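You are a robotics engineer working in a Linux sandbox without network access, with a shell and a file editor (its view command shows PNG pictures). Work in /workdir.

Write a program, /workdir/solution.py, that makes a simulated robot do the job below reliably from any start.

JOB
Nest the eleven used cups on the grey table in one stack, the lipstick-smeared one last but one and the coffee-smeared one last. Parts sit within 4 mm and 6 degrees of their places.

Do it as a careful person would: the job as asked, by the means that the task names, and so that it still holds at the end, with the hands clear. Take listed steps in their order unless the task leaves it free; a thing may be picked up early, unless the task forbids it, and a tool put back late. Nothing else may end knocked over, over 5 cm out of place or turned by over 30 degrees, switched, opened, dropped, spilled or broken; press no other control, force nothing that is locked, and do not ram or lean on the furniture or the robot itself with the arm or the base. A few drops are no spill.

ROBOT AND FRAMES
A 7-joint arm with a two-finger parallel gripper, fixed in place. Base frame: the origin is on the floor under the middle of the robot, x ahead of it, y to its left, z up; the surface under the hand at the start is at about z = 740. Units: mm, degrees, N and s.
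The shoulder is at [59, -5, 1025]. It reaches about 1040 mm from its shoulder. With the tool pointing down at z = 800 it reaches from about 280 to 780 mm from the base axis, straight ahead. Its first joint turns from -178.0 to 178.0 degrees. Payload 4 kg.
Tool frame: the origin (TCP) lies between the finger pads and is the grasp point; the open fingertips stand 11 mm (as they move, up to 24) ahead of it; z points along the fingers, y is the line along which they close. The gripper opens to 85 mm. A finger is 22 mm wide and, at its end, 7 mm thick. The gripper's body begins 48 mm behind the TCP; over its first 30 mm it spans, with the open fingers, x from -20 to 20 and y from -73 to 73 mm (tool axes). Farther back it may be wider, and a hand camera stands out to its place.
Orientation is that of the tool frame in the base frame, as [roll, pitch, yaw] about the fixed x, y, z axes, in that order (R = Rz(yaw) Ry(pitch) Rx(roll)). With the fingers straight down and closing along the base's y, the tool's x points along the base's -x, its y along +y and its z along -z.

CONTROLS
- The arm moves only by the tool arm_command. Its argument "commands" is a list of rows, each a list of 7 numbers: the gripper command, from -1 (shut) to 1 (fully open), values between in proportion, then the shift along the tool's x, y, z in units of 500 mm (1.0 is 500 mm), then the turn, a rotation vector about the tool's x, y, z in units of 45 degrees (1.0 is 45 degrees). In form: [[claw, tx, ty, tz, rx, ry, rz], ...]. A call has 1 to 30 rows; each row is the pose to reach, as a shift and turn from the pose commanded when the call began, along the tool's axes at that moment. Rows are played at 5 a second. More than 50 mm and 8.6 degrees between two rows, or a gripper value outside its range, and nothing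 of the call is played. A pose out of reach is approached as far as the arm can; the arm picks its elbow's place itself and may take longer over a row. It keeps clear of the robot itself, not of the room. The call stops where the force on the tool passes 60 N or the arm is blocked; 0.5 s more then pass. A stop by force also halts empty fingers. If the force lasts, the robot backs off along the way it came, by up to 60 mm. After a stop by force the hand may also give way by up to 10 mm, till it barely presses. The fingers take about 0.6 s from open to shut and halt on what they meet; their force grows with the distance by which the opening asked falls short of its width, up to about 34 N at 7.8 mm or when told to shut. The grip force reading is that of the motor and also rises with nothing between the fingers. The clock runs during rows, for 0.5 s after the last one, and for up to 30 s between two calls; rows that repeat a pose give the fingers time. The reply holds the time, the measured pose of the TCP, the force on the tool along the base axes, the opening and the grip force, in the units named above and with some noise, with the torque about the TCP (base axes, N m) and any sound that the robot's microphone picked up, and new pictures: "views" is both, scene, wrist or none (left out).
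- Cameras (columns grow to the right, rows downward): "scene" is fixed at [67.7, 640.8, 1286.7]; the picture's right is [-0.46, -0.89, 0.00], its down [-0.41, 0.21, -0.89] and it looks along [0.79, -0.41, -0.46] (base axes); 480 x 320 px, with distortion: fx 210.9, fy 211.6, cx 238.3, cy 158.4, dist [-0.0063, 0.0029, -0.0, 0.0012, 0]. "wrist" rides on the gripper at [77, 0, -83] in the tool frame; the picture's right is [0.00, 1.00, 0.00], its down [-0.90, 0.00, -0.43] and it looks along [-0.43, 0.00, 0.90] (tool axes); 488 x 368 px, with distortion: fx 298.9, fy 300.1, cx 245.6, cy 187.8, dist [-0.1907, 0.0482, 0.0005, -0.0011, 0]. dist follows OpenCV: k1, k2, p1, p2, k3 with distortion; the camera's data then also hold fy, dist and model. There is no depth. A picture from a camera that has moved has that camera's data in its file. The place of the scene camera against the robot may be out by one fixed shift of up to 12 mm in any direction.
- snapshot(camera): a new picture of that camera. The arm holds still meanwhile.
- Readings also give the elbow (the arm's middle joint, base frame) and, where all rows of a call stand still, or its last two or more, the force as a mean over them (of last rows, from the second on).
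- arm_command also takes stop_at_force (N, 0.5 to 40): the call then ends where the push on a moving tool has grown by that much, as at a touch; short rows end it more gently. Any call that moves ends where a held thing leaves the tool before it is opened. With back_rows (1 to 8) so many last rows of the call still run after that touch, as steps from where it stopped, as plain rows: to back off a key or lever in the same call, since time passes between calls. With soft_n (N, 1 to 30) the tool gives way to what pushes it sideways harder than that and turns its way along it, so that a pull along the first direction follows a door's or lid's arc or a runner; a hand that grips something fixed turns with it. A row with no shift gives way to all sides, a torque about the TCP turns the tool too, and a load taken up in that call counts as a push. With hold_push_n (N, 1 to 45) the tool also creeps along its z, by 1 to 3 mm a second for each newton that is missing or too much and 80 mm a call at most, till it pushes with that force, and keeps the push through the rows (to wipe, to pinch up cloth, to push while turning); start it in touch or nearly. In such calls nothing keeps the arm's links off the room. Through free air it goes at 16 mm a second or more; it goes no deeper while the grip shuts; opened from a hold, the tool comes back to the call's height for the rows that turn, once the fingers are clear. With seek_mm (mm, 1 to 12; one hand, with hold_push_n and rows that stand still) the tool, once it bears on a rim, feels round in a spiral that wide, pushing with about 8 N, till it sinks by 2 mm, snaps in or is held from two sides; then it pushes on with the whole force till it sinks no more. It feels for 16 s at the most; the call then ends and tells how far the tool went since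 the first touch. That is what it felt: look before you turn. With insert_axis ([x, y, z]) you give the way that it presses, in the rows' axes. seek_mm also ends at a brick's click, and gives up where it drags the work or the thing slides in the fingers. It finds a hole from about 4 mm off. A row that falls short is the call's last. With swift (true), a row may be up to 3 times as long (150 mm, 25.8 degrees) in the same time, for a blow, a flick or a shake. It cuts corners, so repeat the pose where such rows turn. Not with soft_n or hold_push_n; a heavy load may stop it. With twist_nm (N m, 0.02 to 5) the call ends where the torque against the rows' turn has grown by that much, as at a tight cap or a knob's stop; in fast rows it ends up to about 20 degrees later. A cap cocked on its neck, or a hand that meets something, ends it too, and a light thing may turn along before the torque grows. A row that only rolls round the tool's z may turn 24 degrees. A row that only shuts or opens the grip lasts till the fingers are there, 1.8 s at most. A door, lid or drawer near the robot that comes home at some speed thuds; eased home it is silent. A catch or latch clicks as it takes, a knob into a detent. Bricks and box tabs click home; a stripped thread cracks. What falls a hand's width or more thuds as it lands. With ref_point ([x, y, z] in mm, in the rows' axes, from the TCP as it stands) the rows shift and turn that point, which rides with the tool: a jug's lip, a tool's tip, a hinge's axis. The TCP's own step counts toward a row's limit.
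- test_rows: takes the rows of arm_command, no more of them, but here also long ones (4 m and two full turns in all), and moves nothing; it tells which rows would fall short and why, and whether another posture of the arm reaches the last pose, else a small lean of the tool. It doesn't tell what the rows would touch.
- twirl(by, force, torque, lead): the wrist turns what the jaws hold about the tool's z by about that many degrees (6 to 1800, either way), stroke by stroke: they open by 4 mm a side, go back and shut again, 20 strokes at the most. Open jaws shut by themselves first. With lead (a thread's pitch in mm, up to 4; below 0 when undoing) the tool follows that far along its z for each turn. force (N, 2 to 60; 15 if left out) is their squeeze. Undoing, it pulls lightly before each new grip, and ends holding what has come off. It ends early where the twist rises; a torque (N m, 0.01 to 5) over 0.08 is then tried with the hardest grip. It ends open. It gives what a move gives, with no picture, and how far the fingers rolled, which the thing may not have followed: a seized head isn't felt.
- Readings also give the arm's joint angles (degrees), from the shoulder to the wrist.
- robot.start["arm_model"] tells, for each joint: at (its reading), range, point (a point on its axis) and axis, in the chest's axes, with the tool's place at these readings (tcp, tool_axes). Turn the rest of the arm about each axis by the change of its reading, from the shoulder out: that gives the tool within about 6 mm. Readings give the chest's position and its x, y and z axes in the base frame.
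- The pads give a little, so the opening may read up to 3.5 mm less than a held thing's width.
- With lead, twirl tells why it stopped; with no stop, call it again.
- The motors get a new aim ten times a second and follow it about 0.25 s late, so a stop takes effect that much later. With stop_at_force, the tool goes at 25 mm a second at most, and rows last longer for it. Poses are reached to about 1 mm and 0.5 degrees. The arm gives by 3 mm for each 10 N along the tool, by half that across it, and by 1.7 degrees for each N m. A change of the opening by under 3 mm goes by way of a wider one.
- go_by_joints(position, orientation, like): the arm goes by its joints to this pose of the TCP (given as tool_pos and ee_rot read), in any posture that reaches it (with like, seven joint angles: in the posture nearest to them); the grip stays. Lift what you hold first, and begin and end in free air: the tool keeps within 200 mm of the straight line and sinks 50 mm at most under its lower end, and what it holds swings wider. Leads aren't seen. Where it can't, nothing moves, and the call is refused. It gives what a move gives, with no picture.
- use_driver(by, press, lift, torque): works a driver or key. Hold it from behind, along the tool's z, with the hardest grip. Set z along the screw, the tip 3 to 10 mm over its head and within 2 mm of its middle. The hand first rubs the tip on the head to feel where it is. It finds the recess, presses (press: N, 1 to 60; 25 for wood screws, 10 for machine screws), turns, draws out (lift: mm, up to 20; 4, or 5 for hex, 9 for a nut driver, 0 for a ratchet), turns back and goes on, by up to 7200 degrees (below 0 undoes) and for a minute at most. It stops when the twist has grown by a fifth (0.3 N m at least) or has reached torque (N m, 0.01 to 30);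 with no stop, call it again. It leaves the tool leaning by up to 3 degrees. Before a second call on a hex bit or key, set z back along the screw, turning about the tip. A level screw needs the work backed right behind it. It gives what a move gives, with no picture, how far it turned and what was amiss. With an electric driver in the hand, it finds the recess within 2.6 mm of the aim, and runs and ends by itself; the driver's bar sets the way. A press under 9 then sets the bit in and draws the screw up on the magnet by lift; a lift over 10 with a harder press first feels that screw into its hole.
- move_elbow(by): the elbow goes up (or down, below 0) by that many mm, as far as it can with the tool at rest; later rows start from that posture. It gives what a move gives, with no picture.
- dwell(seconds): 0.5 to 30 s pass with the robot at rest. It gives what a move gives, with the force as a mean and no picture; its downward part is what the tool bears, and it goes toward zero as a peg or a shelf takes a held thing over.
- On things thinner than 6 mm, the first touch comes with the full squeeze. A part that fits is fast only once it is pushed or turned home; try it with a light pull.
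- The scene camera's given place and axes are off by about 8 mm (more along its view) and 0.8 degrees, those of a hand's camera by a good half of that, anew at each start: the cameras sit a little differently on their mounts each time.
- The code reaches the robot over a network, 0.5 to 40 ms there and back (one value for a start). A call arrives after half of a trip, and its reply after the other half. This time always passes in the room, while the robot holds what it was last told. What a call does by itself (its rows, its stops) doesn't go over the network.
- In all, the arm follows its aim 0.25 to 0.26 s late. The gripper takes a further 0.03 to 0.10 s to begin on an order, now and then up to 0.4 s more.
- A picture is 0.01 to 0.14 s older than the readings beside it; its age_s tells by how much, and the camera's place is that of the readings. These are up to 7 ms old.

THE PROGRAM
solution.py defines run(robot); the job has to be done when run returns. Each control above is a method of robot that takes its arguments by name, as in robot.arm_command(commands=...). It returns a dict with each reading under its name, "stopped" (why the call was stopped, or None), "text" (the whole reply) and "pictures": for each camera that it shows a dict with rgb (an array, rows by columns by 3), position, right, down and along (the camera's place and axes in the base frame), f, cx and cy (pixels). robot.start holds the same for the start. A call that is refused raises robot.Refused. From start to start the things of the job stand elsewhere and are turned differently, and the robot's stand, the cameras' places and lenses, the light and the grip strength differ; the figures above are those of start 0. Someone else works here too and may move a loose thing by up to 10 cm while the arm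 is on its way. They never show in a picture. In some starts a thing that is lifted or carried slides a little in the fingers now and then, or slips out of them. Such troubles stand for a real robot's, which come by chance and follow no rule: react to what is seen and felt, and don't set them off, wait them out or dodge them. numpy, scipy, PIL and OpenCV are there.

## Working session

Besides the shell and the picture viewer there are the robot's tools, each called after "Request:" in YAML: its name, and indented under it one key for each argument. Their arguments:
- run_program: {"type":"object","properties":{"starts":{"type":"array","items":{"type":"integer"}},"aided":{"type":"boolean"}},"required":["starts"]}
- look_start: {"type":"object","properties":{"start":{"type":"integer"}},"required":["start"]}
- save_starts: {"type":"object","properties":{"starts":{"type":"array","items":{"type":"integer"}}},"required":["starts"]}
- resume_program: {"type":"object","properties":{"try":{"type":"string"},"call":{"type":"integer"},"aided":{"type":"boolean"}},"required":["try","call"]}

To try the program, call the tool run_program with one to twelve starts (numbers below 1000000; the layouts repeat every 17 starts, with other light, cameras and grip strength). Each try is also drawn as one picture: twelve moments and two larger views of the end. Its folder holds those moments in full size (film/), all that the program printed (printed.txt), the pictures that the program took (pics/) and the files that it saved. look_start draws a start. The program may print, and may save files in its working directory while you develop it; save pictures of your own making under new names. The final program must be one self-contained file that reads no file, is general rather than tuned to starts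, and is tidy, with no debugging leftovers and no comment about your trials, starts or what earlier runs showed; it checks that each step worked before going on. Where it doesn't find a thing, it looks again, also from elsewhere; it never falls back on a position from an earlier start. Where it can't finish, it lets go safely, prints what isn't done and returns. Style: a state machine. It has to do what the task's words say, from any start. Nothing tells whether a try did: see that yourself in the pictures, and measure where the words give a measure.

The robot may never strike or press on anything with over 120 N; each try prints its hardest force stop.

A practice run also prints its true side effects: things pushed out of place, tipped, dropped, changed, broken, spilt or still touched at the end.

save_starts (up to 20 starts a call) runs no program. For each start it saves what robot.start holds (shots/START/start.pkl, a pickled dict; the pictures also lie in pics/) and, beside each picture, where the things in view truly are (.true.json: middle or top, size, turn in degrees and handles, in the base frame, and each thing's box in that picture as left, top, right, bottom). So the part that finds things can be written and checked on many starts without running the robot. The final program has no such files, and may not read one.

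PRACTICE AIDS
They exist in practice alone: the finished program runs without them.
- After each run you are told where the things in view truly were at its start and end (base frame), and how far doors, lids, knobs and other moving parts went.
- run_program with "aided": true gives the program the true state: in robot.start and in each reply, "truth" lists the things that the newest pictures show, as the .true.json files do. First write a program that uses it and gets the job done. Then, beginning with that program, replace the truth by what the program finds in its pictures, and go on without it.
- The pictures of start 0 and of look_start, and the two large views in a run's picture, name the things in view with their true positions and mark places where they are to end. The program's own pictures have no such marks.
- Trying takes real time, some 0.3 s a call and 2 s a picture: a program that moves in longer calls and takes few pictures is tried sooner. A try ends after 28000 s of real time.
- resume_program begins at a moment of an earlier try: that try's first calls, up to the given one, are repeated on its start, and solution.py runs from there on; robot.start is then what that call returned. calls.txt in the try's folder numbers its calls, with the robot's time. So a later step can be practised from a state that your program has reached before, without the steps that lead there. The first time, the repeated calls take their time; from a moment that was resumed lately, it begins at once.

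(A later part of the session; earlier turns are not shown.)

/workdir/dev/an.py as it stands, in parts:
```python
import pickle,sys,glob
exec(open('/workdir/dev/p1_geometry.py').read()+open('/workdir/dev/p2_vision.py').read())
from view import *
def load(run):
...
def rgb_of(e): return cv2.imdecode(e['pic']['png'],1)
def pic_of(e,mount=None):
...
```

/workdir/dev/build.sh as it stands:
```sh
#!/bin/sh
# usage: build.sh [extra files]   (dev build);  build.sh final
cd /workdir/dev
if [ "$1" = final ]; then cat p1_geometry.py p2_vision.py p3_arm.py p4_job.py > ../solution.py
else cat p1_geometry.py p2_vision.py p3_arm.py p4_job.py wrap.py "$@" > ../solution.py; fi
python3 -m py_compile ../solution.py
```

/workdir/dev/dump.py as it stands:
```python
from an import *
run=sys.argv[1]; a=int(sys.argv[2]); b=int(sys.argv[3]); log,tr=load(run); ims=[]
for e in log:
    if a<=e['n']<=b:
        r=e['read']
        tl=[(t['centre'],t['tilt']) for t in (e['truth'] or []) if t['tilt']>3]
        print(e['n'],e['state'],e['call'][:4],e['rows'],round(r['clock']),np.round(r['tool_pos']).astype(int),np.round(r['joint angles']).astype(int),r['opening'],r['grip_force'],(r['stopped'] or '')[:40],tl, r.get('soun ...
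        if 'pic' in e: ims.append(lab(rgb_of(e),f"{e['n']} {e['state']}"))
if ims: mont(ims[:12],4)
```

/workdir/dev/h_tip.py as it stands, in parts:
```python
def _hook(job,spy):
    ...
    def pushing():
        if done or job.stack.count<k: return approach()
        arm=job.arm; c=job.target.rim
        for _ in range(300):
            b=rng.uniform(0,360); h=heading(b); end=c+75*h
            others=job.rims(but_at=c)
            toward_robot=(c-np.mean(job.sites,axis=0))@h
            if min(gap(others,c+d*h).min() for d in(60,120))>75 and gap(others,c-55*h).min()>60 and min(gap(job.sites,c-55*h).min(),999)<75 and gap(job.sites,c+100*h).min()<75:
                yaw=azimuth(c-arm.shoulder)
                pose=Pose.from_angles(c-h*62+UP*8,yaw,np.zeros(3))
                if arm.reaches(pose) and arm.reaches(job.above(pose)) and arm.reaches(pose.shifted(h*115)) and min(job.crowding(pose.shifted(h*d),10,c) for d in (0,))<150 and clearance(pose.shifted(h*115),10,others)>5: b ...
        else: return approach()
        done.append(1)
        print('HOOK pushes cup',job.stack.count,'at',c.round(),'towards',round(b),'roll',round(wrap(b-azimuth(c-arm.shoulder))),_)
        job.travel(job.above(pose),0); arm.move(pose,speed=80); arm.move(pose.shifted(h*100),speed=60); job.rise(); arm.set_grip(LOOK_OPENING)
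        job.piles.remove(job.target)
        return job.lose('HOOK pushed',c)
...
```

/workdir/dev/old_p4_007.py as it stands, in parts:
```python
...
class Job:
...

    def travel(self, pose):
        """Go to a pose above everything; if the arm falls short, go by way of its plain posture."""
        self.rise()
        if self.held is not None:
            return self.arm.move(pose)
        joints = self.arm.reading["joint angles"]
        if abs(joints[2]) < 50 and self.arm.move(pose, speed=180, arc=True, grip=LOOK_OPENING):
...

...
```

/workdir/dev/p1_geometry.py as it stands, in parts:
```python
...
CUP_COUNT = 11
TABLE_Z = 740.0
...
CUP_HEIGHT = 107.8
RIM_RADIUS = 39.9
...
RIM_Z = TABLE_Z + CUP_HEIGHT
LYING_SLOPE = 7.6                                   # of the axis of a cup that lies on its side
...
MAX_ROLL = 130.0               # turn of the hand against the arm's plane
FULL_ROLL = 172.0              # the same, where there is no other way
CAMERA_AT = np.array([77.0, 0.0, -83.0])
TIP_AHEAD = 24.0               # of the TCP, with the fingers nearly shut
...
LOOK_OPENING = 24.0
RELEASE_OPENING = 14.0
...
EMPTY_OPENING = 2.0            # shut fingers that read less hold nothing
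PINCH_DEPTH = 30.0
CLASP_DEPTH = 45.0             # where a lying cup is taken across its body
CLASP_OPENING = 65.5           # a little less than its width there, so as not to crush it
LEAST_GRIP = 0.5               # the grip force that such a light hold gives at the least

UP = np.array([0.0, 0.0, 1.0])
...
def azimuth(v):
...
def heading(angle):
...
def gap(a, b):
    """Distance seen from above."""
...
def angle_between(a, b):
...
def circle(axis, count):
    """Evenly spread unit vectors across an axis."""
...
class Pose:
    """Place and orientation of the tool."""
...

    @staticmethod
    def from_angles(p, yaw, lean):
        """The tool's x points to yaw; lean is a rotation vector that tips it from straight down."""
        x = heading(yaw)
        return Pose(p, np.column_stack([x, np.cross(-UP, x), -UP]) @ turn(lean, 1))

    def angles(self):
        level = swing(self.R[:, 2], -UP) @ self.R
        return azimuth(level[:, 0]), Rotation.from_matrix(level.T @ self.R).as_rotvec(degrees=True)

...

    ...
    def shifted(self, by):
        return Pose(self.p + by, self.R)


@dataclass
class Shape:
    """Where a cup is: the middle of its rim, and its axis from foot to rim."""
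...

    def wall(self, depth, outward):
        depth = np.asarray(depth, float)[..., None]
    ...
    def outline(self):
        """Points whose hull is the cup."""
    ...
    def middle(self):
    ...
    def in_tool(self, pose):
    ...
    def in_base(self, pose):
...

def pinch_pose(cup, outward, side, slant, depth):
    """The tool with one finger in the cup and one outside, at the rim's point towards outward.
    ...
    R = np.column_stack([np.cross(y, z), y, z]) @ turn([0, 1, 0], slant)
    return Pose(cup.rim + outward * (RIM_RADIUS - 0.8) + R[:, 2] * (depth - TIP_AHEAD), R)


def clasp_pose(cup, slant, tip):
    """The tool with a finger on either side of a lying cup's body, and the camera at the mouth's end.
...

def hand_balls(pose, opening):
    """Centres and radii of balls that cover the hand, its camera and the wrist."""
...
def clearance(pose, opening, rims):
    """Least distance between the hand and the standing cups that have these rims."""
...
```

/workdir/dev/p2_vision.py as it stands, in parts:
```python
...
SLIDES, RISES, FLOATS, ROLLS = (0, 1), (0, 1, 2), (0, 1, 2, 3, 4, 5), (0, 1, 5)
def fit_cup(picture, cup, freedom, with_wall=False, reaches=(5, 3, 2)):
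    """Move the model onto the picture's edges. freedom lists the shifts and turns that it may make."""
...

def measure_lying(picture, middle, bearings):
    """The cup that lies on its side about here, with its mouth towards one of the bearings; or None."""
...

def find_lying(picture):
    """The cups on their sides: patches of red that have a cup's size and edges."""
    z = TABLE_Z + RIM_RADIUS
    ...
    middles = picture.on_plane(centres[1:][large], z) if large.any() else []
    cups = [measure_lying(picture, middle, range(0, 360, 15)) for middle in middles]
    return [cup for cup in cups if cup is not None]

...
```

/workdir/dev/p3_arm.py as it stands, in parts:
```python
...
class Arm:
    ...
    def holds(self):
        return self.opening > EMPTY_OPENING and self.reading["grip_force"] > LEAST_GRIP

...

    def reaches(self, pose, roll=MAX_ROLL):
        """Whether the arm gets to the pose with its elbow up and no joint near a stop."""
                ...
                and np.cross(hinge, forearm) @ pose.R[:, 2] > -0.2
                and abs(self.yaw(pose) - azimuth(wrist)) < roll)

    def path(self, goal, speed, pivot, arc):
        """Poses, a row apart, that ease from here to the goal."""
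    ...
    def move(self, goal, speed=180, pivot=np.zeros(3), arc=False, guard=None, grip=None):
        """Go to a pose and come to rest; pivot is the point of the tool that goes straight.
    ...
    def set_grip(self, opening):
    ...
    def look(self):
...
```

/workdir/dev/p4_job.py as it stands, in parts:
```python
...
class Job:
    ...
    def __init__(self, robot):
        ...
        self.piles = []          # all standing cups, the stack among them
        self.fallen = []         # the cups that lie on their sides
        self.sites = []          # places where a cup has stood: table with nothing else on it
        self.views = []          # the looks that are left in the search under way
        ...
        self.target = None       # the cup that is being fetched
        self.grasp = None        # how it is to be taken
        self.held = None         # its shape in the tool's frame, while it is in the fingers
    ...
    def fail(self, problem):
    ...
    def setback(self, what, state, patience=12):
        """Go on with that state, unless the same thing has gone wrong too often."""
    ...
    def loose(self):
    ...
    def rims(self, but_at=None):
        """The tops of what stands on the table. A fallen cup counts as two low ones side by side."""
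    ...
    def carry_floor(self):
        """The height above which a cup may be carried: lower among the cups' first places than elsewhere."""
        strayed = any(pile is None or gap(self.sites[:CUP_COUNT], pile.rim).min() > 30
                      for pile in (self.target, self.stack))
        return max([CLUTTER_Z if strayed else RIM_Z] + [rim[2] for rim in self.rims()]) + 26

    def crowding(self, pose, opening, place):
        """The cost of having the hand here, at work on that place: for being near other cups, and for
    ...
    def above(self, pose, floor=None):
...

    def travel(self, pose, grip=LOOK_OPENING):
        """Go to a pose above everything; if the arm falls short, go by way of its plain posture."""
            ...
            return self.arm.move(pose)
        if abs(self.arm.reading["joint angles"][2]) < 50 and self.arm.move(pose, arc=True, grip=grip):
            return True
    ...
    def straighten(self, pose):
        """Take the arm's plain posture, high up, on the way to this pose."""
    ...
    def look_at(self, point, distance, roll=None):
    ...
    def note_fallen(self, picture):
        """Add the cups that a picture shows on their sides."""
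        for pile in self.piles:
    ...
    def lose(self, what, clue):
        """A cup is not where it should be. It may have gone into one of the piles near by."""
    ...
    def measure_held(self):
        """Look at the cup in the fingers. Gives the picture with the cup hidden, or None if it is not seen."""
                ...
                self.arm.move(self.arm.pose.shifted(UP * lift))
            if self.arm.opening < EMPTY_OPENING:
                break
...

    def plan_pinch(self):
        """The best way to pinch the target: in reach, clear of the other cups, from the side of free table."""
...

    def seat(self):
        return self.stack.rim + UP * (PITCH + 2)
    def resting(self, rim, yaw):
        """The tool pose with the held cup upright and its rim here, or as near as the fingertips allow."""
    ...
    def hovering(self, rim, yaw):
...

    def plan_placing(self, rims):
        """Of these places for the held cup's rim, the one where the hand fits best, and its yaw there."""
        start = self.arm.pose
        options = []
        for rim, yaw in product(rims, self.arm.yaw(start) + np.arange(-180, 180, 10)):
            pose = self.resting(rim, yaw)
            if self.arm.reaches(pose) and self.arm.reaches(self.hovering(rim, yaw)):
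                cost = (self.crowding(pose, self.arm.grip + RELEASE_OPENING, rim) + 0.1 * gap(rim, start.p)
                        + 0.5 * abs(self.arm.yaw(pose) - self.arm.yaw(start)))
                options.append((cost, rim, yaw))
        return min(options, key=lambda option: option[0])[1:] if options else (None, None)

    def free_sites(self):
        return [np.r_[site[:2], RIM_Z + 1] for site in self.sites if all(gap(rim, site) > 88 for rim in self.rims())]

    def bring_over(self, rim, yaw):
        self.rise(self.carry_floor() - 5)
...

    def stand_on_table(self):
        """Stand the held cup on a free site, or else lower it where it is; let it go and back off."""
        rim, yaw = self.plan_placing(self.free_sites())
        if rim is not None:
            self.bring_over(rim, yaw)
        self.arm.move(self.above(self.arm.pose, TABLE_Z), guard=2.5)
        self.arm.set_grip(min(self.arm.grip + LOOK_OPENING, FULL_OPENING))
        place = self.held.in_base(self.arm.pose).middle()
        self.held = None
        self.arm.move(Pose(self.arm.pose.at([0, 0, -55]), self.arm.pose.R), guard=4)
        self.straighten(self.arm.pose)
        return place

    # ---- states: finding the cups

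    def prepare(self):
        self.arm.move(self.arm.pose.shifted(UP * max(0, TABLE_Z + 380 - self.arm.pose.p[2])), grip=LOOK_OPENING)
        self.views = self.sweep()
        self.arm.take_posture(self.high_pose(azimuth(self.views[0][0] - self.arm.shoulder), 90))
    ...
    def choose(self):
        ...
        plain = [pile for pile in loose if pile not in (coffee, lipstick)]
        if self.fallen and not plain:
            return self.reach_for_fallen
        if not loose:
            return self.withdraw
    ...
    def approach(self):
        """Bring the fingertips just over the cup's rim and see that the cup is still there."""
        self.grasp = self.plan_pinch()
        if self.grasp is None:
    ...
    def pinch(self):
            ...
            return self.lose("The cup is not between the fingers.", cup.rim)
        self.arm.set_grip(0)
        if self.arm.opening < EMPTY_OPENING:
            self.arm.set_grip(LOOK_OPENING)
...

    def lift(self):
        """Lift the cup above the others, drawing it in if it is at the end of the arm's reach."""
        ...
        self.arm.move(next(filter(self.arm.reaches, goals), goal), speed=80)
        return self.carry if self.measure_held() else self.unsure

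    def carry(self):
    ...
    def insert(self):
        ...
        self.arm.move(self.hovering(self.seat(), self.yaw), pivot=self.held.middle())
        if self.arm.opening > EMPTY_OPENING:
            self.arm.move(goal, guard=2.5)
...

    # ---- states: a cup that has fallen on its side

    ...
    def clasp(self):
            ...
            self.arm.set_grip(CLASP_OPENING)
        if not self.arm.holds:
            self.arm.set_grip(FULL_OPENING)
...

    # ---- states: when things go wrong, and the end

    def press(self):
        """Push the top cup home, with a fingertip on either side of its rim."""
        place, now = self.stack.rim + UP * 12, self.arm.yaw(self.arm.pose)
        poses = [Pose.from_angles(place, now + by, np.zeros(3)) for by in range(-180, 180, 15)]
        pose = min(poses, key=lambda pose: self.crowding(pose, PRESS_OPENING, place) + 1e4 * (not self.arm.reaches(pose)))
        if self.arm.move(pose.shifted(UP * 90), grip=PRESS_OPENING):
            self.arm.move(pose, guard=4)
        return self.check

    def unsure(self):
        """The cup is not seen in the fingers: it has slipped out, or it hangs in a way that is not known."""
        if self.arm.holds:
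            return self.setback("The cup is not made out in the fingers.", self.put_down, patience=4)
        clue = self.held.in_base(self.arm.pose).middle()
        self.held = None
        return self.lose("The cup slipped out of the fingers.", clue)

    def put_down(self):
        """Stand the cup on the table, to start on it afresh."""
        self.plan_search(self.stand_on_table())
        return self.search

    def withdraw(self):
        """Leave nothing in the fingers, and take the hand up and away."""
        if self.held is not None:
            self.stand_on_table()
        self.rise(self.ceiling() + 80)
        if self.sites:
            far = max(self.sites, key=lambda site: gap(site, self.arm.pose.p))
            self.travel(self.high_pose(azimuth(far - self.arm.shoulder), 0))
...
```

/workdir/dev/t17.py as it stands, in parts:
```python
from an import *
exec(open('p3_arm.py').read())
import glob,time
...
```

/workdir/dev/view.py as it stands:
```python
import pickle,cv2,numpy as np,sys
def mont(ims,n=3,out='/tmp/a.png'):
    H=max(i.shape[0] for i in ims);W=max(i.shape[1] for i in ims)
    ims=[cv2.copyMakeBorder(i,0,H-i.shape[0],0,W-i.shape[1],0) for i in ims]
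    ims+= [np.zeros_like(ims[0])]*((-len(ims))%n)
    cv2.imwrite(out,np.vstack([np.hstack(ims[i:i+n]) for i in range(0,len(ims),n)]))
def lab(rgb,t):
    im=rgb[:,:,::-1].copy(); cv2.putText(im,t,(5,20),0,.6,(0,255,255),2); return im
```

```bash
cd /workdir/dev; python3 dump.py 014_start57 1 32; python3 - <<'E'
from an import *
log,tr=load('014_start57'); ims=[]
for n,st,piles,held,g in tr:
    if n>95 or n<20: print(n,st,[(p[0].round().tolist(),p[1]) for p in piles])
for e in log:
    if 'pic' in e and (e['n']<9 or 108<e['n']<140): ims.append(lab(rgb_of(e),f"{e['n']} {e['state']}"))
mont(ims[:16],4)
E
```

```text
1 search go_b 0 328 [ 336 -356 1141] [-52  19   0  66   0  95 107] 23.6 0.1  [([388.0, -233.0, 774.0], 82)] 
2 search arm_ 8 330 [ 355 -281 1050] [-54  16  -2  88 -11  80 109] 23.6 0.0  [([388.0, -233.0, 774.0], 82)] 
3 search snap 0 330 [ 355 -281 1050] [-54  16  -2  88 -11  80 109] 23.6 0.0  [([388.0, -233.0, 774.0], 82)] 
4 inspect arm_ 8 333 [ 403 -213  950] [-45  19  -5 104 -12  58  98] 23.6 0.1  [([388.0, -233.0, 774.0], 82)] 
5 inspect snap 0 333 [ 403 -213  950] [-45  19  -5 104 -12  58  98] 23.6 0.1  [([388.0, -233.0, 774.0], 82)] 
6 inspect arm_ 8 335 [419 -86 975] [-32  11 -10 110 -11  57  82] 23.6 0.0  [([388.0, -233.0, 774.0], 82)] 
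7 inspect snap 0 335 [419 -86 975] [-32  11 -10 110 -11  57  82] 23.6 0.0  [([388.0, -233.0, 774.0], 82)] 
8 approach arm_ 21 340 [ 412 -185  952] [-24  16  12 108 -14  54 -16] 23.6 0.1  [([388.0, -233.0, 774.0], 82)] 
9 approach arm_ 6 344 [ 411 -186  886] [-26  22  11 114 -18  43 -11] 23.6 0.1  [([388.0, -233.0, 774.0], 82)] 
10 approach snap 0 344 [ 411 -186  886] [-26  22  11 114 -18  43 -11] 23.6 0.1  [([388.0, -233.0, 774.0], 82)] 
11 search arm_ 8 346 [ 412 -185  956] [-24  15  13 108 -14  55 -16] 23.6 0.0  [([388.0, -233.0, 774.0], 82)] 
12 search arm_ 7 348 [ 413 -120 1051] [ -5   2   7 104   8  64 -44] 23.6 0.0  [([388.0, -233.0, 774.0], 82)] 
13 search snap 0 348 [ 413 -120 1051] [ -5   2   7 104   8  64 -44] 23.6 0.0  [([388.0, -233.0, 774.0], 82)] 
14 inspect arm_ 7 351 [ 404 -125  953] [ -6   8   8 118  10  45 -47] 23.6 0.1  [([388.0, -233.0, 774.0], 82)] 
15 inspect snap 0 351 [ 404 -125  953] [ -6   8   8 118  10  45 -47] 23.6 0.1  [([388.0, -233.0, 774.0], 82)] 
16 reach_for_fallen arm_ 7 353 [ 349 -195  964] [-18   4  14 121   5  45 -24] 23.6 0.1  [([388.0, -233.0, 774.0], 82)] 
17 reach_for_fallen snap 0 353 [ 349 -195  964] [-18   4  14 121   5  45 -24] 23.6 0.1  [([388.0, -233.0, 774.0], 82)] 
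18 reach_for_fallen arm_ 26 359 [ 381 -231  955] [-49   9  -6 118 -14  40 166] 85.3 0.0  [([388.0, -233.0, 774.0], 82)] 
19 reach_for_fallen arm_ 5 361 [ 382 -234  956] [-75  13 -33 116 -10  40 175] 85.3 0.1  [([388.0, -233.0, 774.0], 82)] 
20 clasp arm_ 9 366 [ 383 -233  848] [-76  29 -39 126  14  18 154] 85.3 0.0 stopped in row 5: the force on the tool  [([388.0, -233.0, 774.0], 82)] 
21 clasp arm_ 1 367 [ 383 -233  848] [-76  29 -38 126  14  18 154] 85.3 0.0  [([388.0, -233.0, 774.0], 82)] 
22 search arm_ 11 370 [ 382 -234  964] [-94  18 -59 115   5  41 160] 85.3 0.1  [([388.0, -233.0, 774.0], 82)] 
23 search arm_ 9 372 [ 380 -234 1059] [-105   10  -66  103   -4   59  166] 85.3 0.1  [([388.0, -233.0, 774.0], 82)] 
24 search go_b 0 376 [ 341 -352 1140] [-52  19   0  66   0  95 120] 85.3 0.0  [([388.0, -233.0, 774.0], 82)] 
25 search arm_ 7 377 [ 368 -294 1052] [-53  20  -2  82 -10  84 121] 24.3 0.1  [([388.0, -233.0, 774.0], 82)] 
26 search snap 0 377 [ 368 -294 1052] [-53  20  -2  82 -10  84 121] 24.3 0.1  [([388.0, -233.0, 774.0], 82)] 
27 inspect arm_ 8 380 [ 416 -226  952] [-44  23  -5  97 -11  64 111] 24.3 0.1  [([388.0, -233.0, 774.0], 82)] 
28 inspect snap 0 380 [ 416 -226  952] [-44  23  -5  97 -11  64 111] 24.3 0.1  [([388.0, -233.0, 774.0], 82)] 
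29 approach arm_ 23 386 [ 412 -183  955] [-18  15  20 108 -16  55 -14] 24.3 0.1  [([388.0, -233.0, 774.0], 82)] 
30 approach arm_ 6 390 [ 413 -185  885] [-20  22  18 114 -21  43  -9] 24.3 0.0  [([388.0, -233.0, 774.0], 82)] 
31 approach snap 0 390 [ 413 -185  885] [-20  22  18 114 -21  43  -9] 24.3 0.0  [([388.0, -233.0, 774.0], 82)] 
32 search arm_ 8 392 [ 413 -183  955] [-18  15  20 108 -16  55 -15] 24.3 0.1  [([388.0, -233.0, 774.0], 82)] 
0 search [([451.0, -39.0, 905.0], 9), ([440.0, -168.0, 848.0], 1)]
3 inspect [([451.0, -39.0, 905.0], 9), ([440.0, -168.0, 848.0], 1)]
7 choose [([456.0, -38.0, 912.0], 10), ([446.0, -166.0, 862.0], 3)]
7 approach [([456.0, -38.0, 912.0], 10), ([446.0, -166.0, 862.0], 3)]
10 search [([456.0, -38.0, 912.0], 10)]
13 inspect [([456.0, -38.0, 912.0], 10), ([439.0, -173.0, 859.0], 1)]
15 choose [([456.0, -38.0, 912.0], 10), ([439.0, -173.0, 862.0], 3)]
15 reach_for_fallen [([456.0, -38.0, 912.0], 10), ([439.0, -173.0, 862.0], 3)]
19 clasp [([456.0, -38.0, 912.0], 10), ([439.0, -173.0, 862.0], 3)]
98 clasp [([456.0, -38.0, 912.0], 10), ([440.0, -172.0, 855.0], 2)]
100 search [([456.0, -38.0, 912.0], 10), ([440.0, -172.0, 855.0], 2)]
105 inspect [([456.0, -38.0, 912.0], 10), ([440.0, -172.0, 855.0], 2)]
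107 choose [([456.0, -38.0, 912.0], 10), ([447.0, -163.0, 855.0], 2)]
107 approach [([456.0, -38.0, 912.0], 10), ([447.0, -163.0, 855.0], 2)]
111 search [([456.0, -38.0, 912.0], 10)]
114 inspect [([456.0, -38.0, 912.0], 10), ([436.0, -169.0, 859.0], 1)]
116 choose [([456.0, -38.0, 912.0], 10), ([437.0, -169.0, 862.0], 3)]
116 reach_for_fallen [([456.0, -38.0, 912.0], 10), ([437.0, -169.0, 862.0], 3)]
120 clasp [([456.0, -38.0, 912.0], 10), ([437.0, -169.0, 862.0], 3)]
122 search [([456.0, -38.0, 912.0], 10), ([437.0, -169.0, 862.0], 3)]
125 inspect [([456.0, -38.0, 912.0], 10), ([437.0, -169.0, 862.0], 3)]
125 choose [([456.0, -38.0, 912.0], 10), ([437.0, -169.0, 862.0], 3)]
125 approach [([456.0, -38.0, 912.0], 10), ([437.0, -169.0, 862.0], 3)]
128 search [([456.0, -38.0, 912.0], 10)]
131 inspect [([456.0, -38.0, 912.0], 10), ([441.0, -171.0, 859.0], 1)]
133 choose [([456.0, -38.0, 912.0], 10), ([441.0, -171.0, 855.0], 2)]
133 reach_for_fallen [([456.0, -38.0, 912.0], 10), ([441.0, -171.0, 855.0], 2)]
137 clasp [([456.0, -38.0, 912.0], 10), ([441.0, -171.0, 855.0], 2)]
138 turn_up [([456.0, -38.0, 912.0], 10), ([441.0, -171.0, 855.0], 2)]
140 unsure [([456.0, -38.0, 912.0], 10), ([441.0, -171.0, 855.0], 2)]
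140 search [([456.0, -38.0, 912.0], 10), ([441.0, -171.0, 855.0], 2)]
142 inspect [([456.0, -38.0, 912.0], 10), ([441.0, -171.0, 855.0], 2)]
142 choose [([456.0, -38.0, 912.0], 10), ([441.0, -171.0, 855.0], 2)]
142 approach [([456.0, -38.0, 912.0], 10), ([441.0, -171.0, 855.0], 2)]
145 pinch [([456.0, -38.0, 912.0], 10), ([442.0, -172.0, 855.0], 2)]
148 lift [([456.0, -38.0, 912.0], 10)]
150 carry [([456.0, -38.0, 912.0], 10)]
151 aim [([456.0, -38.0, 912.0], 10)]
152 find_stack [([456.0, -38.0, 912.0], 10)]
154 carry [([448.0, -46.0, 912.0], 10)]
155 aim [([448.0, -46.0, 912.0], 10)]
156 insert [([448.0, -46.0, 912.0], 10)]
160 check [([448.0, -46.0, 926.0], 12)]
163 choose [([448.0, -46.0, 919.0], 11)]
163 withdraw [([448.0, -46.0, 919.0], 11)]
165 report [([448.0, -46.0, 919.0], 11)]
```

View /tmp/a.png

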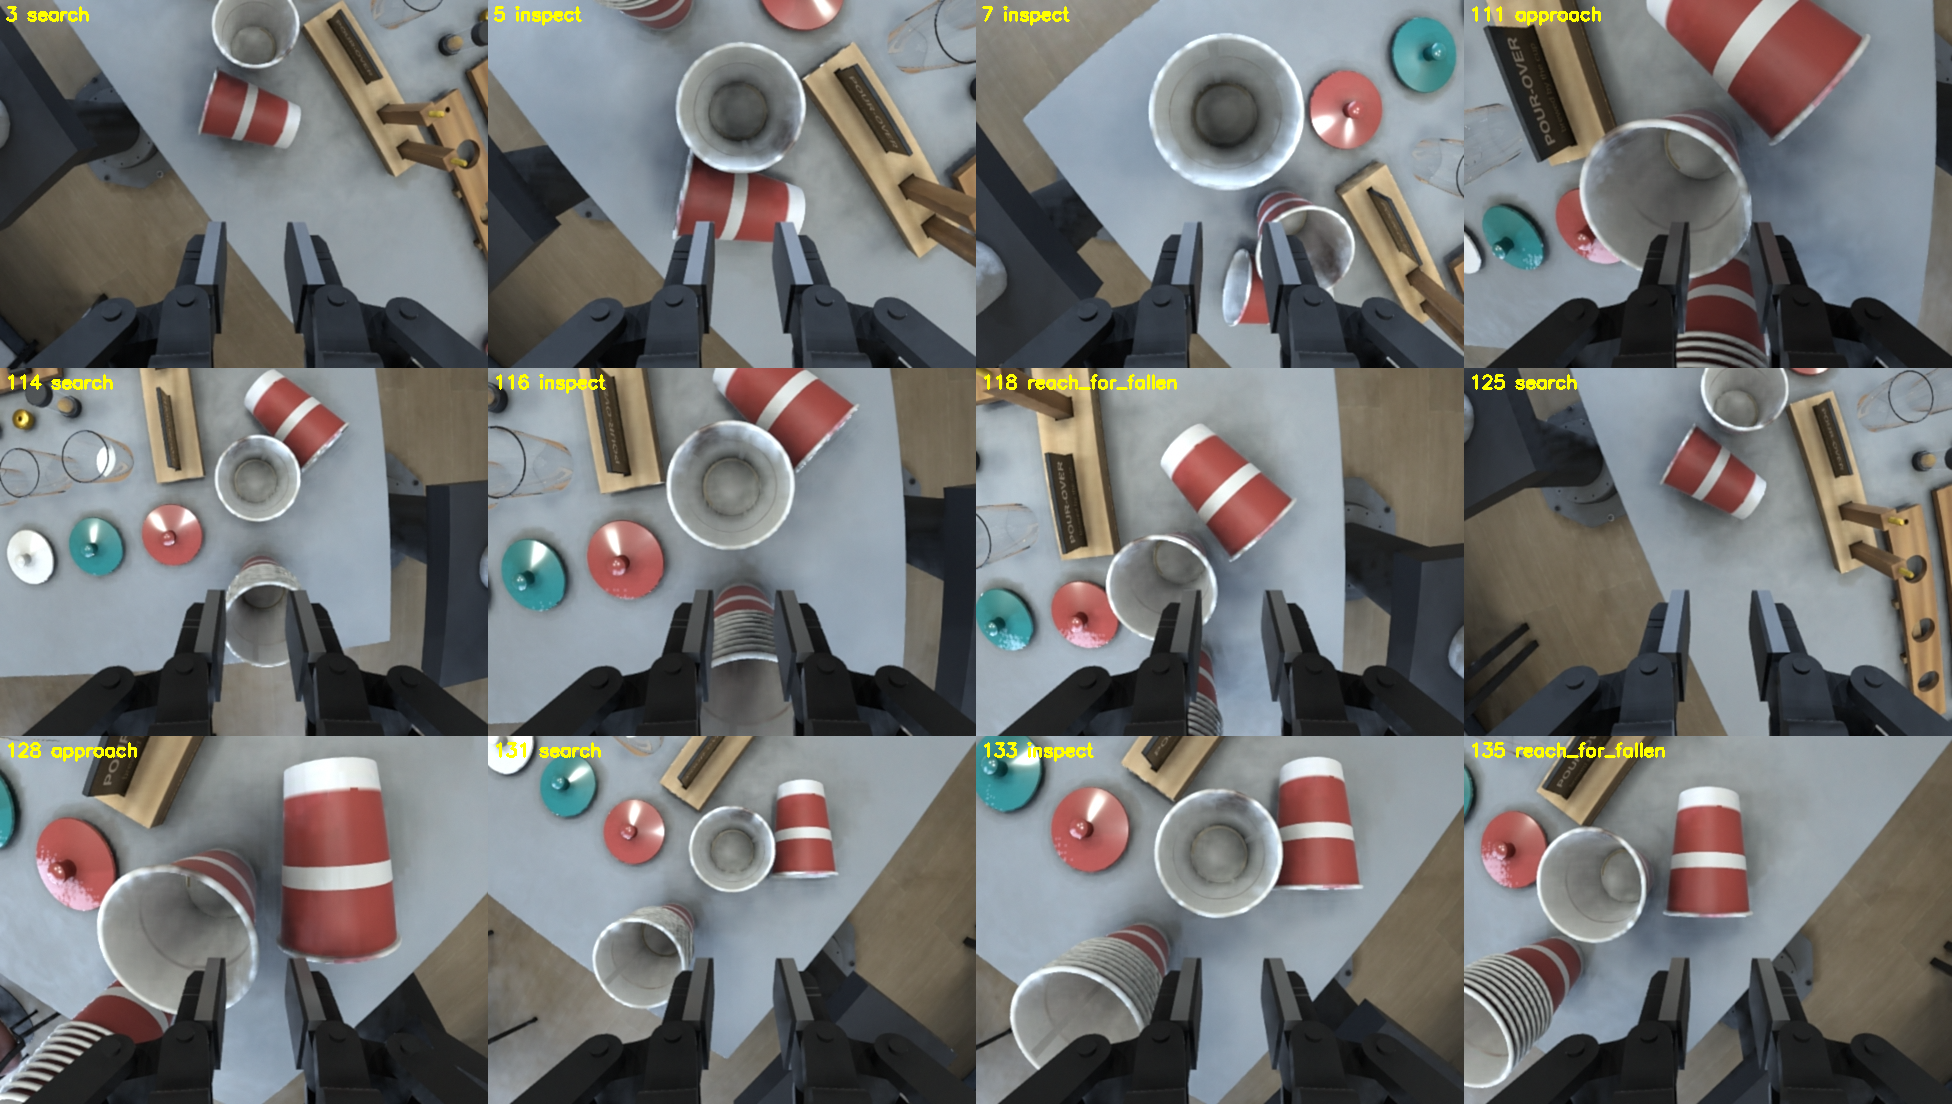

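```bash
cd /workdir/dev; cp p4_job.py p4_job.clasp.bak; cp p1_geometry.py p1.clasp.bak; python3 - <<'E'
def edit(f):
    global s,name
    if 'name' in globals(): open(name,'w').write(s)
    name=f
    if f: s=open(f).read()
def rep(a,b,n=1):
    global s
    assert s.count(a)==n,(a,s.count(a))
    s=s.replace(a,b)
def cut(a,b,new=''):
    global s
    i=s.index(a); j=s.index(b,i); s=s[:i]+new+s[j:]

edit('p1_geometry.py')
cut('FULL_ROLL =','CAMERA_AT')
cut('CLASP_DEPTH =','\nUP =')
rep('PINCH_DEPTH = 30.0\n','PINCH_DEPTH = 30.0\nSLANTS = (0, 12, -12, 24, -24, 34, -34)\nSTEEP_SLANTS = SLANTS + (45, -45, 55, -55)    # for a cup that has fallen over\n')
cut('''    @staticmethod
    def lying(''','    def wall(','''    @staticmethod
    def fallen(middle, bearing, slope):
        """A cup that lies or leans on the table, its mouth towards the bearing and raised by the slope."""
        axis = heading(bearing) * np.cos(np.radians(slope)) + UP * np.sin(np.radians(slope))
        rim = middle + axis * CUP_HEIGHT / 2
        return Shape(rim + UP * (TABLE_Z - Shape(rim, axis).outline()[:, 2].min()), axis)

''')
cut('def clasp_pose(','def hand_balls(')
rep('def pinch_pose(cup, outward, side, slant, depth):','def pinch_pose(cup, outward, side, slant):')
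rep('''    return Pose(cup.rim + outward * (RIM_RADIUS - 0.8) + R[:, 2] * (depth - TIP_AHEAD), R)''','''    depth = PINCH_DEPTH - slant ** 2 / 220
    return Pose(cup.rim + outward * (RIM_RADIUS - 0.8) + R[:, 2] * (depth - TIP_AHEAD), R)''')
rep('''        return Pose(self.p + by, self.R)
''','''        return Pose(self.p + by, self.R)

    def backed(self, by):
        return self.shifted(-by * self.R[:, 2])
''')

edit('p2_vision.py')
cut('def measure_lying(','def find_lying(','''def measure_fallen(picture, guesses):
    """The cup that lies or leans about as one of the guesses has it; or None."""
    rough = max((fit_cup(picture, cup, ROLLS, True, (12, 9, 6, 4, 3, 2)) for cup in guesses), key=lambda fit: fit.hits)
    free = fit_cup(picture, rough.cup, FLOATS, True, (6, 4, 3, 2, 2))
    fit = free if free.wall_hits > rough.wall_hits + 3 or angle_between(rough.cup.axis, UP) < 80 else rough
    tipped = 20 < angle_between(fit.cup.axis, UP) < 120 and fit.cup.outline()[:, 2].min() > TABLE_Z - 10
    return fit.cup if tipped and fit.wall_hits >= max(30, 0.75 * fit.wall_seen) else None


''')
rep('def find_lying(picture):\n    """The cups on their sides: patches','def find_fallen(picture):\n    """The cups that lie or lean: patches')
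rep('''    cups = [measure_lying(picture, middle, range(0, 360, 15)) for middle in middles]
''','''    turns = list(product(range(0, 360, 15), (LYING_SLOPE, 25, 40, 55)))
    cups = [measure_fallen(picture, [Shape.fallen(middle, *angles) for angles in turns]) for middle in middles]
''')

edit('p3_arm.py')
rep('def reaches(self, pose, roll=MAX_ROLL):','def reaches(self, pose):')
rep('azimuth(wrist)) < roll)','azimuth(wrist)) < MAX_ROLL)')
rep('return self.opening > EMPTY_OPENING and self.reading["grip_force"] > LEAST_GRIP','return self.grip == 0 and self.opening > EMPTY_OPENING')
rep('def path(self, goal, speed, pivot, arc):','def path(self, goal, speed, pivot, arc=False):')

edit('p4_job.py')
rep("the cups that lie on their sides\n","the cups that lie or lean\n")
rep('''        self.grasp = None        # how it is to be taken''','''        self.aside = False       # whether it is only to be stood on a free site
        self.grasp = None        # how it is to be pinched''')
rep('''        strayed = any(pile is None or gap(self.sites[:CUP_COUNT], pile.rim).min() > 30
                      for pile in (self.target, self.stack))
''','''        strayed = self.aside or any(gap(self.sites[:CUP_COUNT], pile.rim).min() > 30
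                                    for pile in (self.target, self.stack))
''')
rep('def travel(self, pose, grip=LOOK_OPENING):','def travel(self, pose):')
rep('grip=grip)','grip=LOOK_OPENING)',2)
rep('Add the cups that a picture shows on their sides.','Add the cups that a picture shows lying or leaning.')
rep('find_lying(picture)','find_fallen(picture)')
cut('    def plan_pinch(self):','    def seat(self):','''    def plan_pinch(self, cup, slants):
        """The best way to pinch a cup: in reach, clear of the other cups, from the side of free table."""
        others = np.array(self.rims(but_at=cup.rim))
        sites = np.array([site for site in self.sites if gap(site, cup.rim) > 50])
        options = []
        for grasp in product(circle(cup.axis, 24), (1, -1), slants):
            outward, _, slant = grasp
            pose = pinch_pose(cup, *grasp)
            if self.arm.reaches(pose) and self.arm.reaches(self.above(pose)):
                behind = cup.rim + 90 * outward
                cost = (6 * angle_between(pose.R[:, 2], -UP) + self.crowding(pose, LOOK_OPENING, cup.rim)
                        + gap(sites, behind).min() + max(0, 90 - gap(others, behind).min())
                        + 0.1 * abs(self.arm.yaw(pose) - self.arm.yaw(self.arm.pose)))
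                options.append((cost, grasp))
        return min(options, key=lambda option: option[0])[1] if options else None

''')
cut('    def plan_placing(self, rims):','    def bring_over(','''    def plan_placing(self, rims):
        """Of these places for the held cup's rim, the one where the hand fits best, and its yaw there."""
        start = self.arm.pose
        options = []
        for rim, yaw in product(rims, self.arm.yaw(start) + np.arange(-180, 180, 10)):
            pose = self.resting(rim, yaw)
            if self.arm.reaches(pose) and self.arm.reaches(self.hovering(rim, yaw)):
                cost = (self.crowding(pose, RELEASE_OPENING, rim) + 0.2 * gap(rim, start.p)
                        + 0.5 * abs(self.arm.yaw(pose) - self.arm.yaw(start)))
                options.append((cost, rim, yaw))
        places = [option[1:] for option in sorted(options, key=lambda option: option[0])]
        smooth = (place for place in places[:40]
                  if all(map(self.arm.reaches, self.arm.path(self.hovering(*place), 200, self.held.middle())[2:])))
        return next(smooth, places[0] if places else (None, None))

''')
cut('    def stand_on_table(self):','    # ---- states: finding','''    def stand_on_table(self):
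        """Stand the held cup on a free site, or else lower it where it is; let it go and back off."""
        self.aside = True
        rim, yaw = self.plan_placing([np.r_[site[:2], RIM_Z + 1] for site in self.sites
                                      if all(gap(site, pile.rim) > 88 for pile in self.piles)
                                      and all(gap(site, cup.rim) > 190 for cup in self.fallen)])
        if rim is not None and self.bring_over(rim, yaw) and self.measure_held():
            self.bring_over(rim, yaw)
        if self.arm.holds:
            self.arm.move(self.above(self.arm.pose, TABLE_Z + 1), guard=2.5)
        self.arm.set_grip(LOOK_OPENING)
        place = self.held.in_base(self.arm.pose).middle()
        self.held = None
        self.arm.move(self.arm.pose.backed(40), guard=4)
        self.straighten(self.arm.pose)
        return place

''')
rep('''        if self.fallen and not plain:
            return self.reach_for_fallen
''','''        self.aside = bool(self.fallen and not plain)
        if self.aside:
            return self.reach_for_fallen
''')
rep('self.grasp = self.plan_pinch()','self.grasp = self.plan_pinch(Shape(self.target.rim, UP), SLANTS)')
cut('''        self.arm.set_grip(0)
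        if self.arm.opening < EMPTY_OPENING:''','    def lift(self):','''        return self.shut_on(cup)

''')
rep('''    def seat(self):''','''    def shut_on(self, cup):
        """Shut the fingers on the cup's wall. Gives the state to go on with."""
        self.arm.set_grip(0)
        if not self.arm.holds:
            self.arm.set_grip(LOOK_OPENING)
            return self.lose("The fingers shut on nothing.", cup.rim)
        self.held = cup.in_tool(self.arm.pose)
        self.stack_seen = False
        return self.lift

    def seat(self):''')
rep('''        return self.carry if self.measure_held() else self.unsure
''','''        if not self.measure_held():
            return self.unsure
        return self.put_down if self.aside else self.carry
''')
rep('if self.arm.opening < EMPTY_OPENING:','if not self.arm.holds:',3)
rep('if self.arm.opening > EMPTY_OPENING:','if self.arm.holds:')
cut('    # ---- states: a cup that has fallen on its side','    def press(self):','''    # ---- states: when things go wrong, and the end

    def reach_for_fallen(self):
        """Look closely at a fallen cup and plan how to pinch it. A cup in the way is first stood elsewhere."""
        known = self.fallen.pop()
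        cup = measure_fallen(self.look_at(known.middle(), 280), [known])
        if cup is None:
            return self.lose("The fallen cup is not where it was.", known.middle())
        self.grasp = self.plan_pinch(cup, STEEP_SLANTS)
        if self.grasp is None:
            return self.fail("A fallen cup lies out of reach.")
        pose = pinch_pose(cup, *self.grasp)
        self.fallen.append(cup)
        for pile in self.loose():
            if min(clearance(pose.backed(by), LOOK_OPENING, [pile.rim]) for by in (0, 35)) < 12:
                self.target = pile
                return self.setback("A cup stands in the way of the fallen one.", self.approach, patience=4)
        return self.pinch_fallen

    def pinch_fallen(self):
        """Come down before the fallen cup's mouth, slide the fingers astride its rim and shut them."""
        cup = self.fallen.pop()
        pose = pinch_pose(cup, *self.grasp)
        before = pose.backed(35)
        if self.travel(self.above(before)) and self.arm.move(before, guard=3) and self.arm.move(pose, guard=3):
            self.arm.look()
            return self.shut_on(cup)
        self.arm.move(self.arm.pose.backed(35), guard=4)
        return self.lose("The fingers did not get to the fallen cup.", cup.middle())

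''')
edit(None)
E
cat > t20.py <<'E'
from an import *
import time
from multiprocessing import Pool
def f(run):
    log,tr=load(run); out=[]; n=0
    for e in log:
        if 'pic' in e and e['state'] in('survey','search','reach_for_fallen') :
            tl=[t for t in (e['truth'] or []) if t['tilt']>20 and 'cup' in t['name']]
            if n>14: break
            p=pic_of(e); n+=1; t0=time.time()
            L=find_fallen(p)
            if L or tl: out.append((e['n'],[(c.middle().round(1).tolist(),round(angle_between(c.axis,UP))) for c in L],[(t['centre'],t['tilt']) for t in tl],round(time.time()-t0,1)))
    return run,n,out
with Pool(4) as P:
    for r in P.imap(f,['009_start19','012_start32','012_start33','012_start52','009_start27','009_start23','011_start31','011_start40']):
        print(r[:2])
        for o in r[2]: print('   ',o)
E
time python3 t20.py
```

```text
('009_start19', 14)
    (170, [([674.5, -49.3, 774.0], 82)], [([674.0, -49.0, 774.0], 82)], 6.9)
    (172, [([674.4, -49.8, 774.0], 82)], [([674.0, -49.0, 774.0], 82)], 4.0)
    (175, [([674.9, -49.9, 774.0], 82)], [([674.0, -49.0, 774.0], 82)], 2.2)
    (177, [([674.6, -49.4, 774.0], 82)], [([674.0, -49.0, 774.0], 82)], 4.5)
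    (179, [], [([674.0, -49.0, 774.0], 82)], 2.4)
    (181, [([674.3, -49.4, 774.0], 82)], [([674.0, -49.0, 774.0], 82)], 2.6)
    (183, [], [([674.0, -49.0, 774.0], 82)], 2.1)
    (185, [], [([674.0, -49.0, 774.0], 82)], 2.0)
    (188, [], [([674.0, -49.0, 774.0], 82)], 0.0)
('012_start32', 15)
    (176, [([575.2, 163.1, 791.6], 54)], [([575.0, 163.0, 794.0], 54)], 4.5)
    (178, [([574.5, 162.5, 791.9], 54)], [([575.0, 163.0, 794.0], 54)], 2.2)
    (181, [([575.5, 162.7, 791.8], 54)], [([575.0, 163.0, 794.0], 54)], 1.2)
    (183, [([575.0, 163.1, 791.9], 54)], [([575.0, 163.0, 794.0], 54)], 4.3)
    (185, [], [([575.0, 163.0, 794.0], 54)], 2.3)
    (187, [], [([575.0, 163.0, 794.0], 54)], 2.5)
    (189, [], [([575.0, 163.0, 794.0], 54)], 2.3)
    (191, [], [([575.0, 163.0, 794.0], 54)], 0.0)
    (194, [], [([575.0, 163.0, 794.0], 54)], 0.0)
    (197, [], [([575.0, 163.0, 794.0], 54)], 1.5)
    (199, [], [([575.0, 163.0, 794.0], 54)], 0.0)
('012_start33', 15)
    (174, [([682.2, 128.0, 792.0], 55)], [([683.0, 128.0, 793.0], 56)], 8.2)
    (176, [([681.7, 128.0, 792.4], 55)], [([683.0, 128.0, 793.0], 56)], 5.1)
    (178, [([682.1, 128.4, 791.6], 55)], [([683.0, 128.0, 793.0], 56)], 8.8)
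    (180, [([681.9, 128.1, 792.5], 55)], [([683.0, 128.0, 793.0], 56)], 5.0)
    (182, [([682.3, 128.0, 791.5], 55)], [([683.0, 128.0, 793.0], 56)], 7.4)
    (184, [([681.8, 128.1, 791.9], 56)], [([683.0, 128.0, 793.0], 56)], 2.3)
    (187, [([682.2, 127.5, 791.9], 55)], [([683.0, 128.0, 793.0], 56)], 1.2)
    (189, [([682.0, 128.0, 791.8], 55)], [([683.0, 128.0, 793.0], 56)], 2.8)
    (191, [([681.9, 128.1, 790.8], 56)], [([683.0, 128.0, 793.0], 56)], 2.1)
    (193, [], [([683.0, 128.0, 793.0], 56)], 0.9)
    (195, [], [([683.0, 128.0, 793.0], 56)], 1.1)
    (197, [], [([683.0, 128.0, 793.0], 56)], 0.0)
('012_start52', 15)
    (153, [], [([430.0, 471.0, 795.0], 51)], 4.7)
    (155, [([430.2, 470.1, 793.0], 51)], [([430.0, 471.0, 795.0], 51)], 3.7)
    (158, [], [([430.0, 471.0, 795.0], 51)], 3.0)
    (160, [], [([430.0, 471.0, 795.0], 51)], 5.3)
    (162, [], [([430.0, 471.0, 795.0], 51)], 1.2)
    (164, [], [([430.0, 471.0, 795.0], 51)], 0.0)
    (166, [], [([430.0, 471.0, 795.0], 51)], 1.0)
    (168, [], [([430.0, 471.0, 795.0], 51)], 2.6)
    (170, [], [([430.0, 471.0, 795.0], 51)], 0.0)
    (173, [], [([430.0, 471.0, 795.0], 51)], 0.0)
('009_start27', 15)
('009_start23', 8)
('011_start31', 9)
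('011_start40', 6)
real	0m52.587s
user	1m36.295s
sys	0m0.313s
```

```bash
cd /workdir/dev; python3 - <<'E'
s=open('p4_job.py').read()
a='''                cost = (6 * angle_between(pose.R[:, 2], -UP) + self.crowding(pose, LOOK_OPENING, cup.rim)
                        + gap(sites, behind).min() + max(0, 90 - gap(others, behind).min())
'''
b='''                cost = (6 * angle_between(pose.R[:, 2], -UP) + 2 * abs(slant)
                        + self.crowding(pose, LOOK_OPENING, cup.rim)
                        + gap(sites, behind).min() + max(0, 90 - gap(others, behind).min())
'''
assert a in s; open('p4_job.py','w').write(s.replace(a,b))
s=open('h_tip.py').read()
s=s.replace("gap(job.sites,c+100*h).min()<75","gap(job.sites,c+110*h).min()<55").replace("job.travel(job.above(pose),0); arm.move(pose,speed=80)","job.travel(job.above(pose)); arm.move(pose,speed=80,grip=3)").replace("if done or job.stack.count<k","if done or job.aside or job.stack.count<k")
open('h_tip.py','w').write(s)
E
./build.sh h_tip.py
```

```text
(no output)
```

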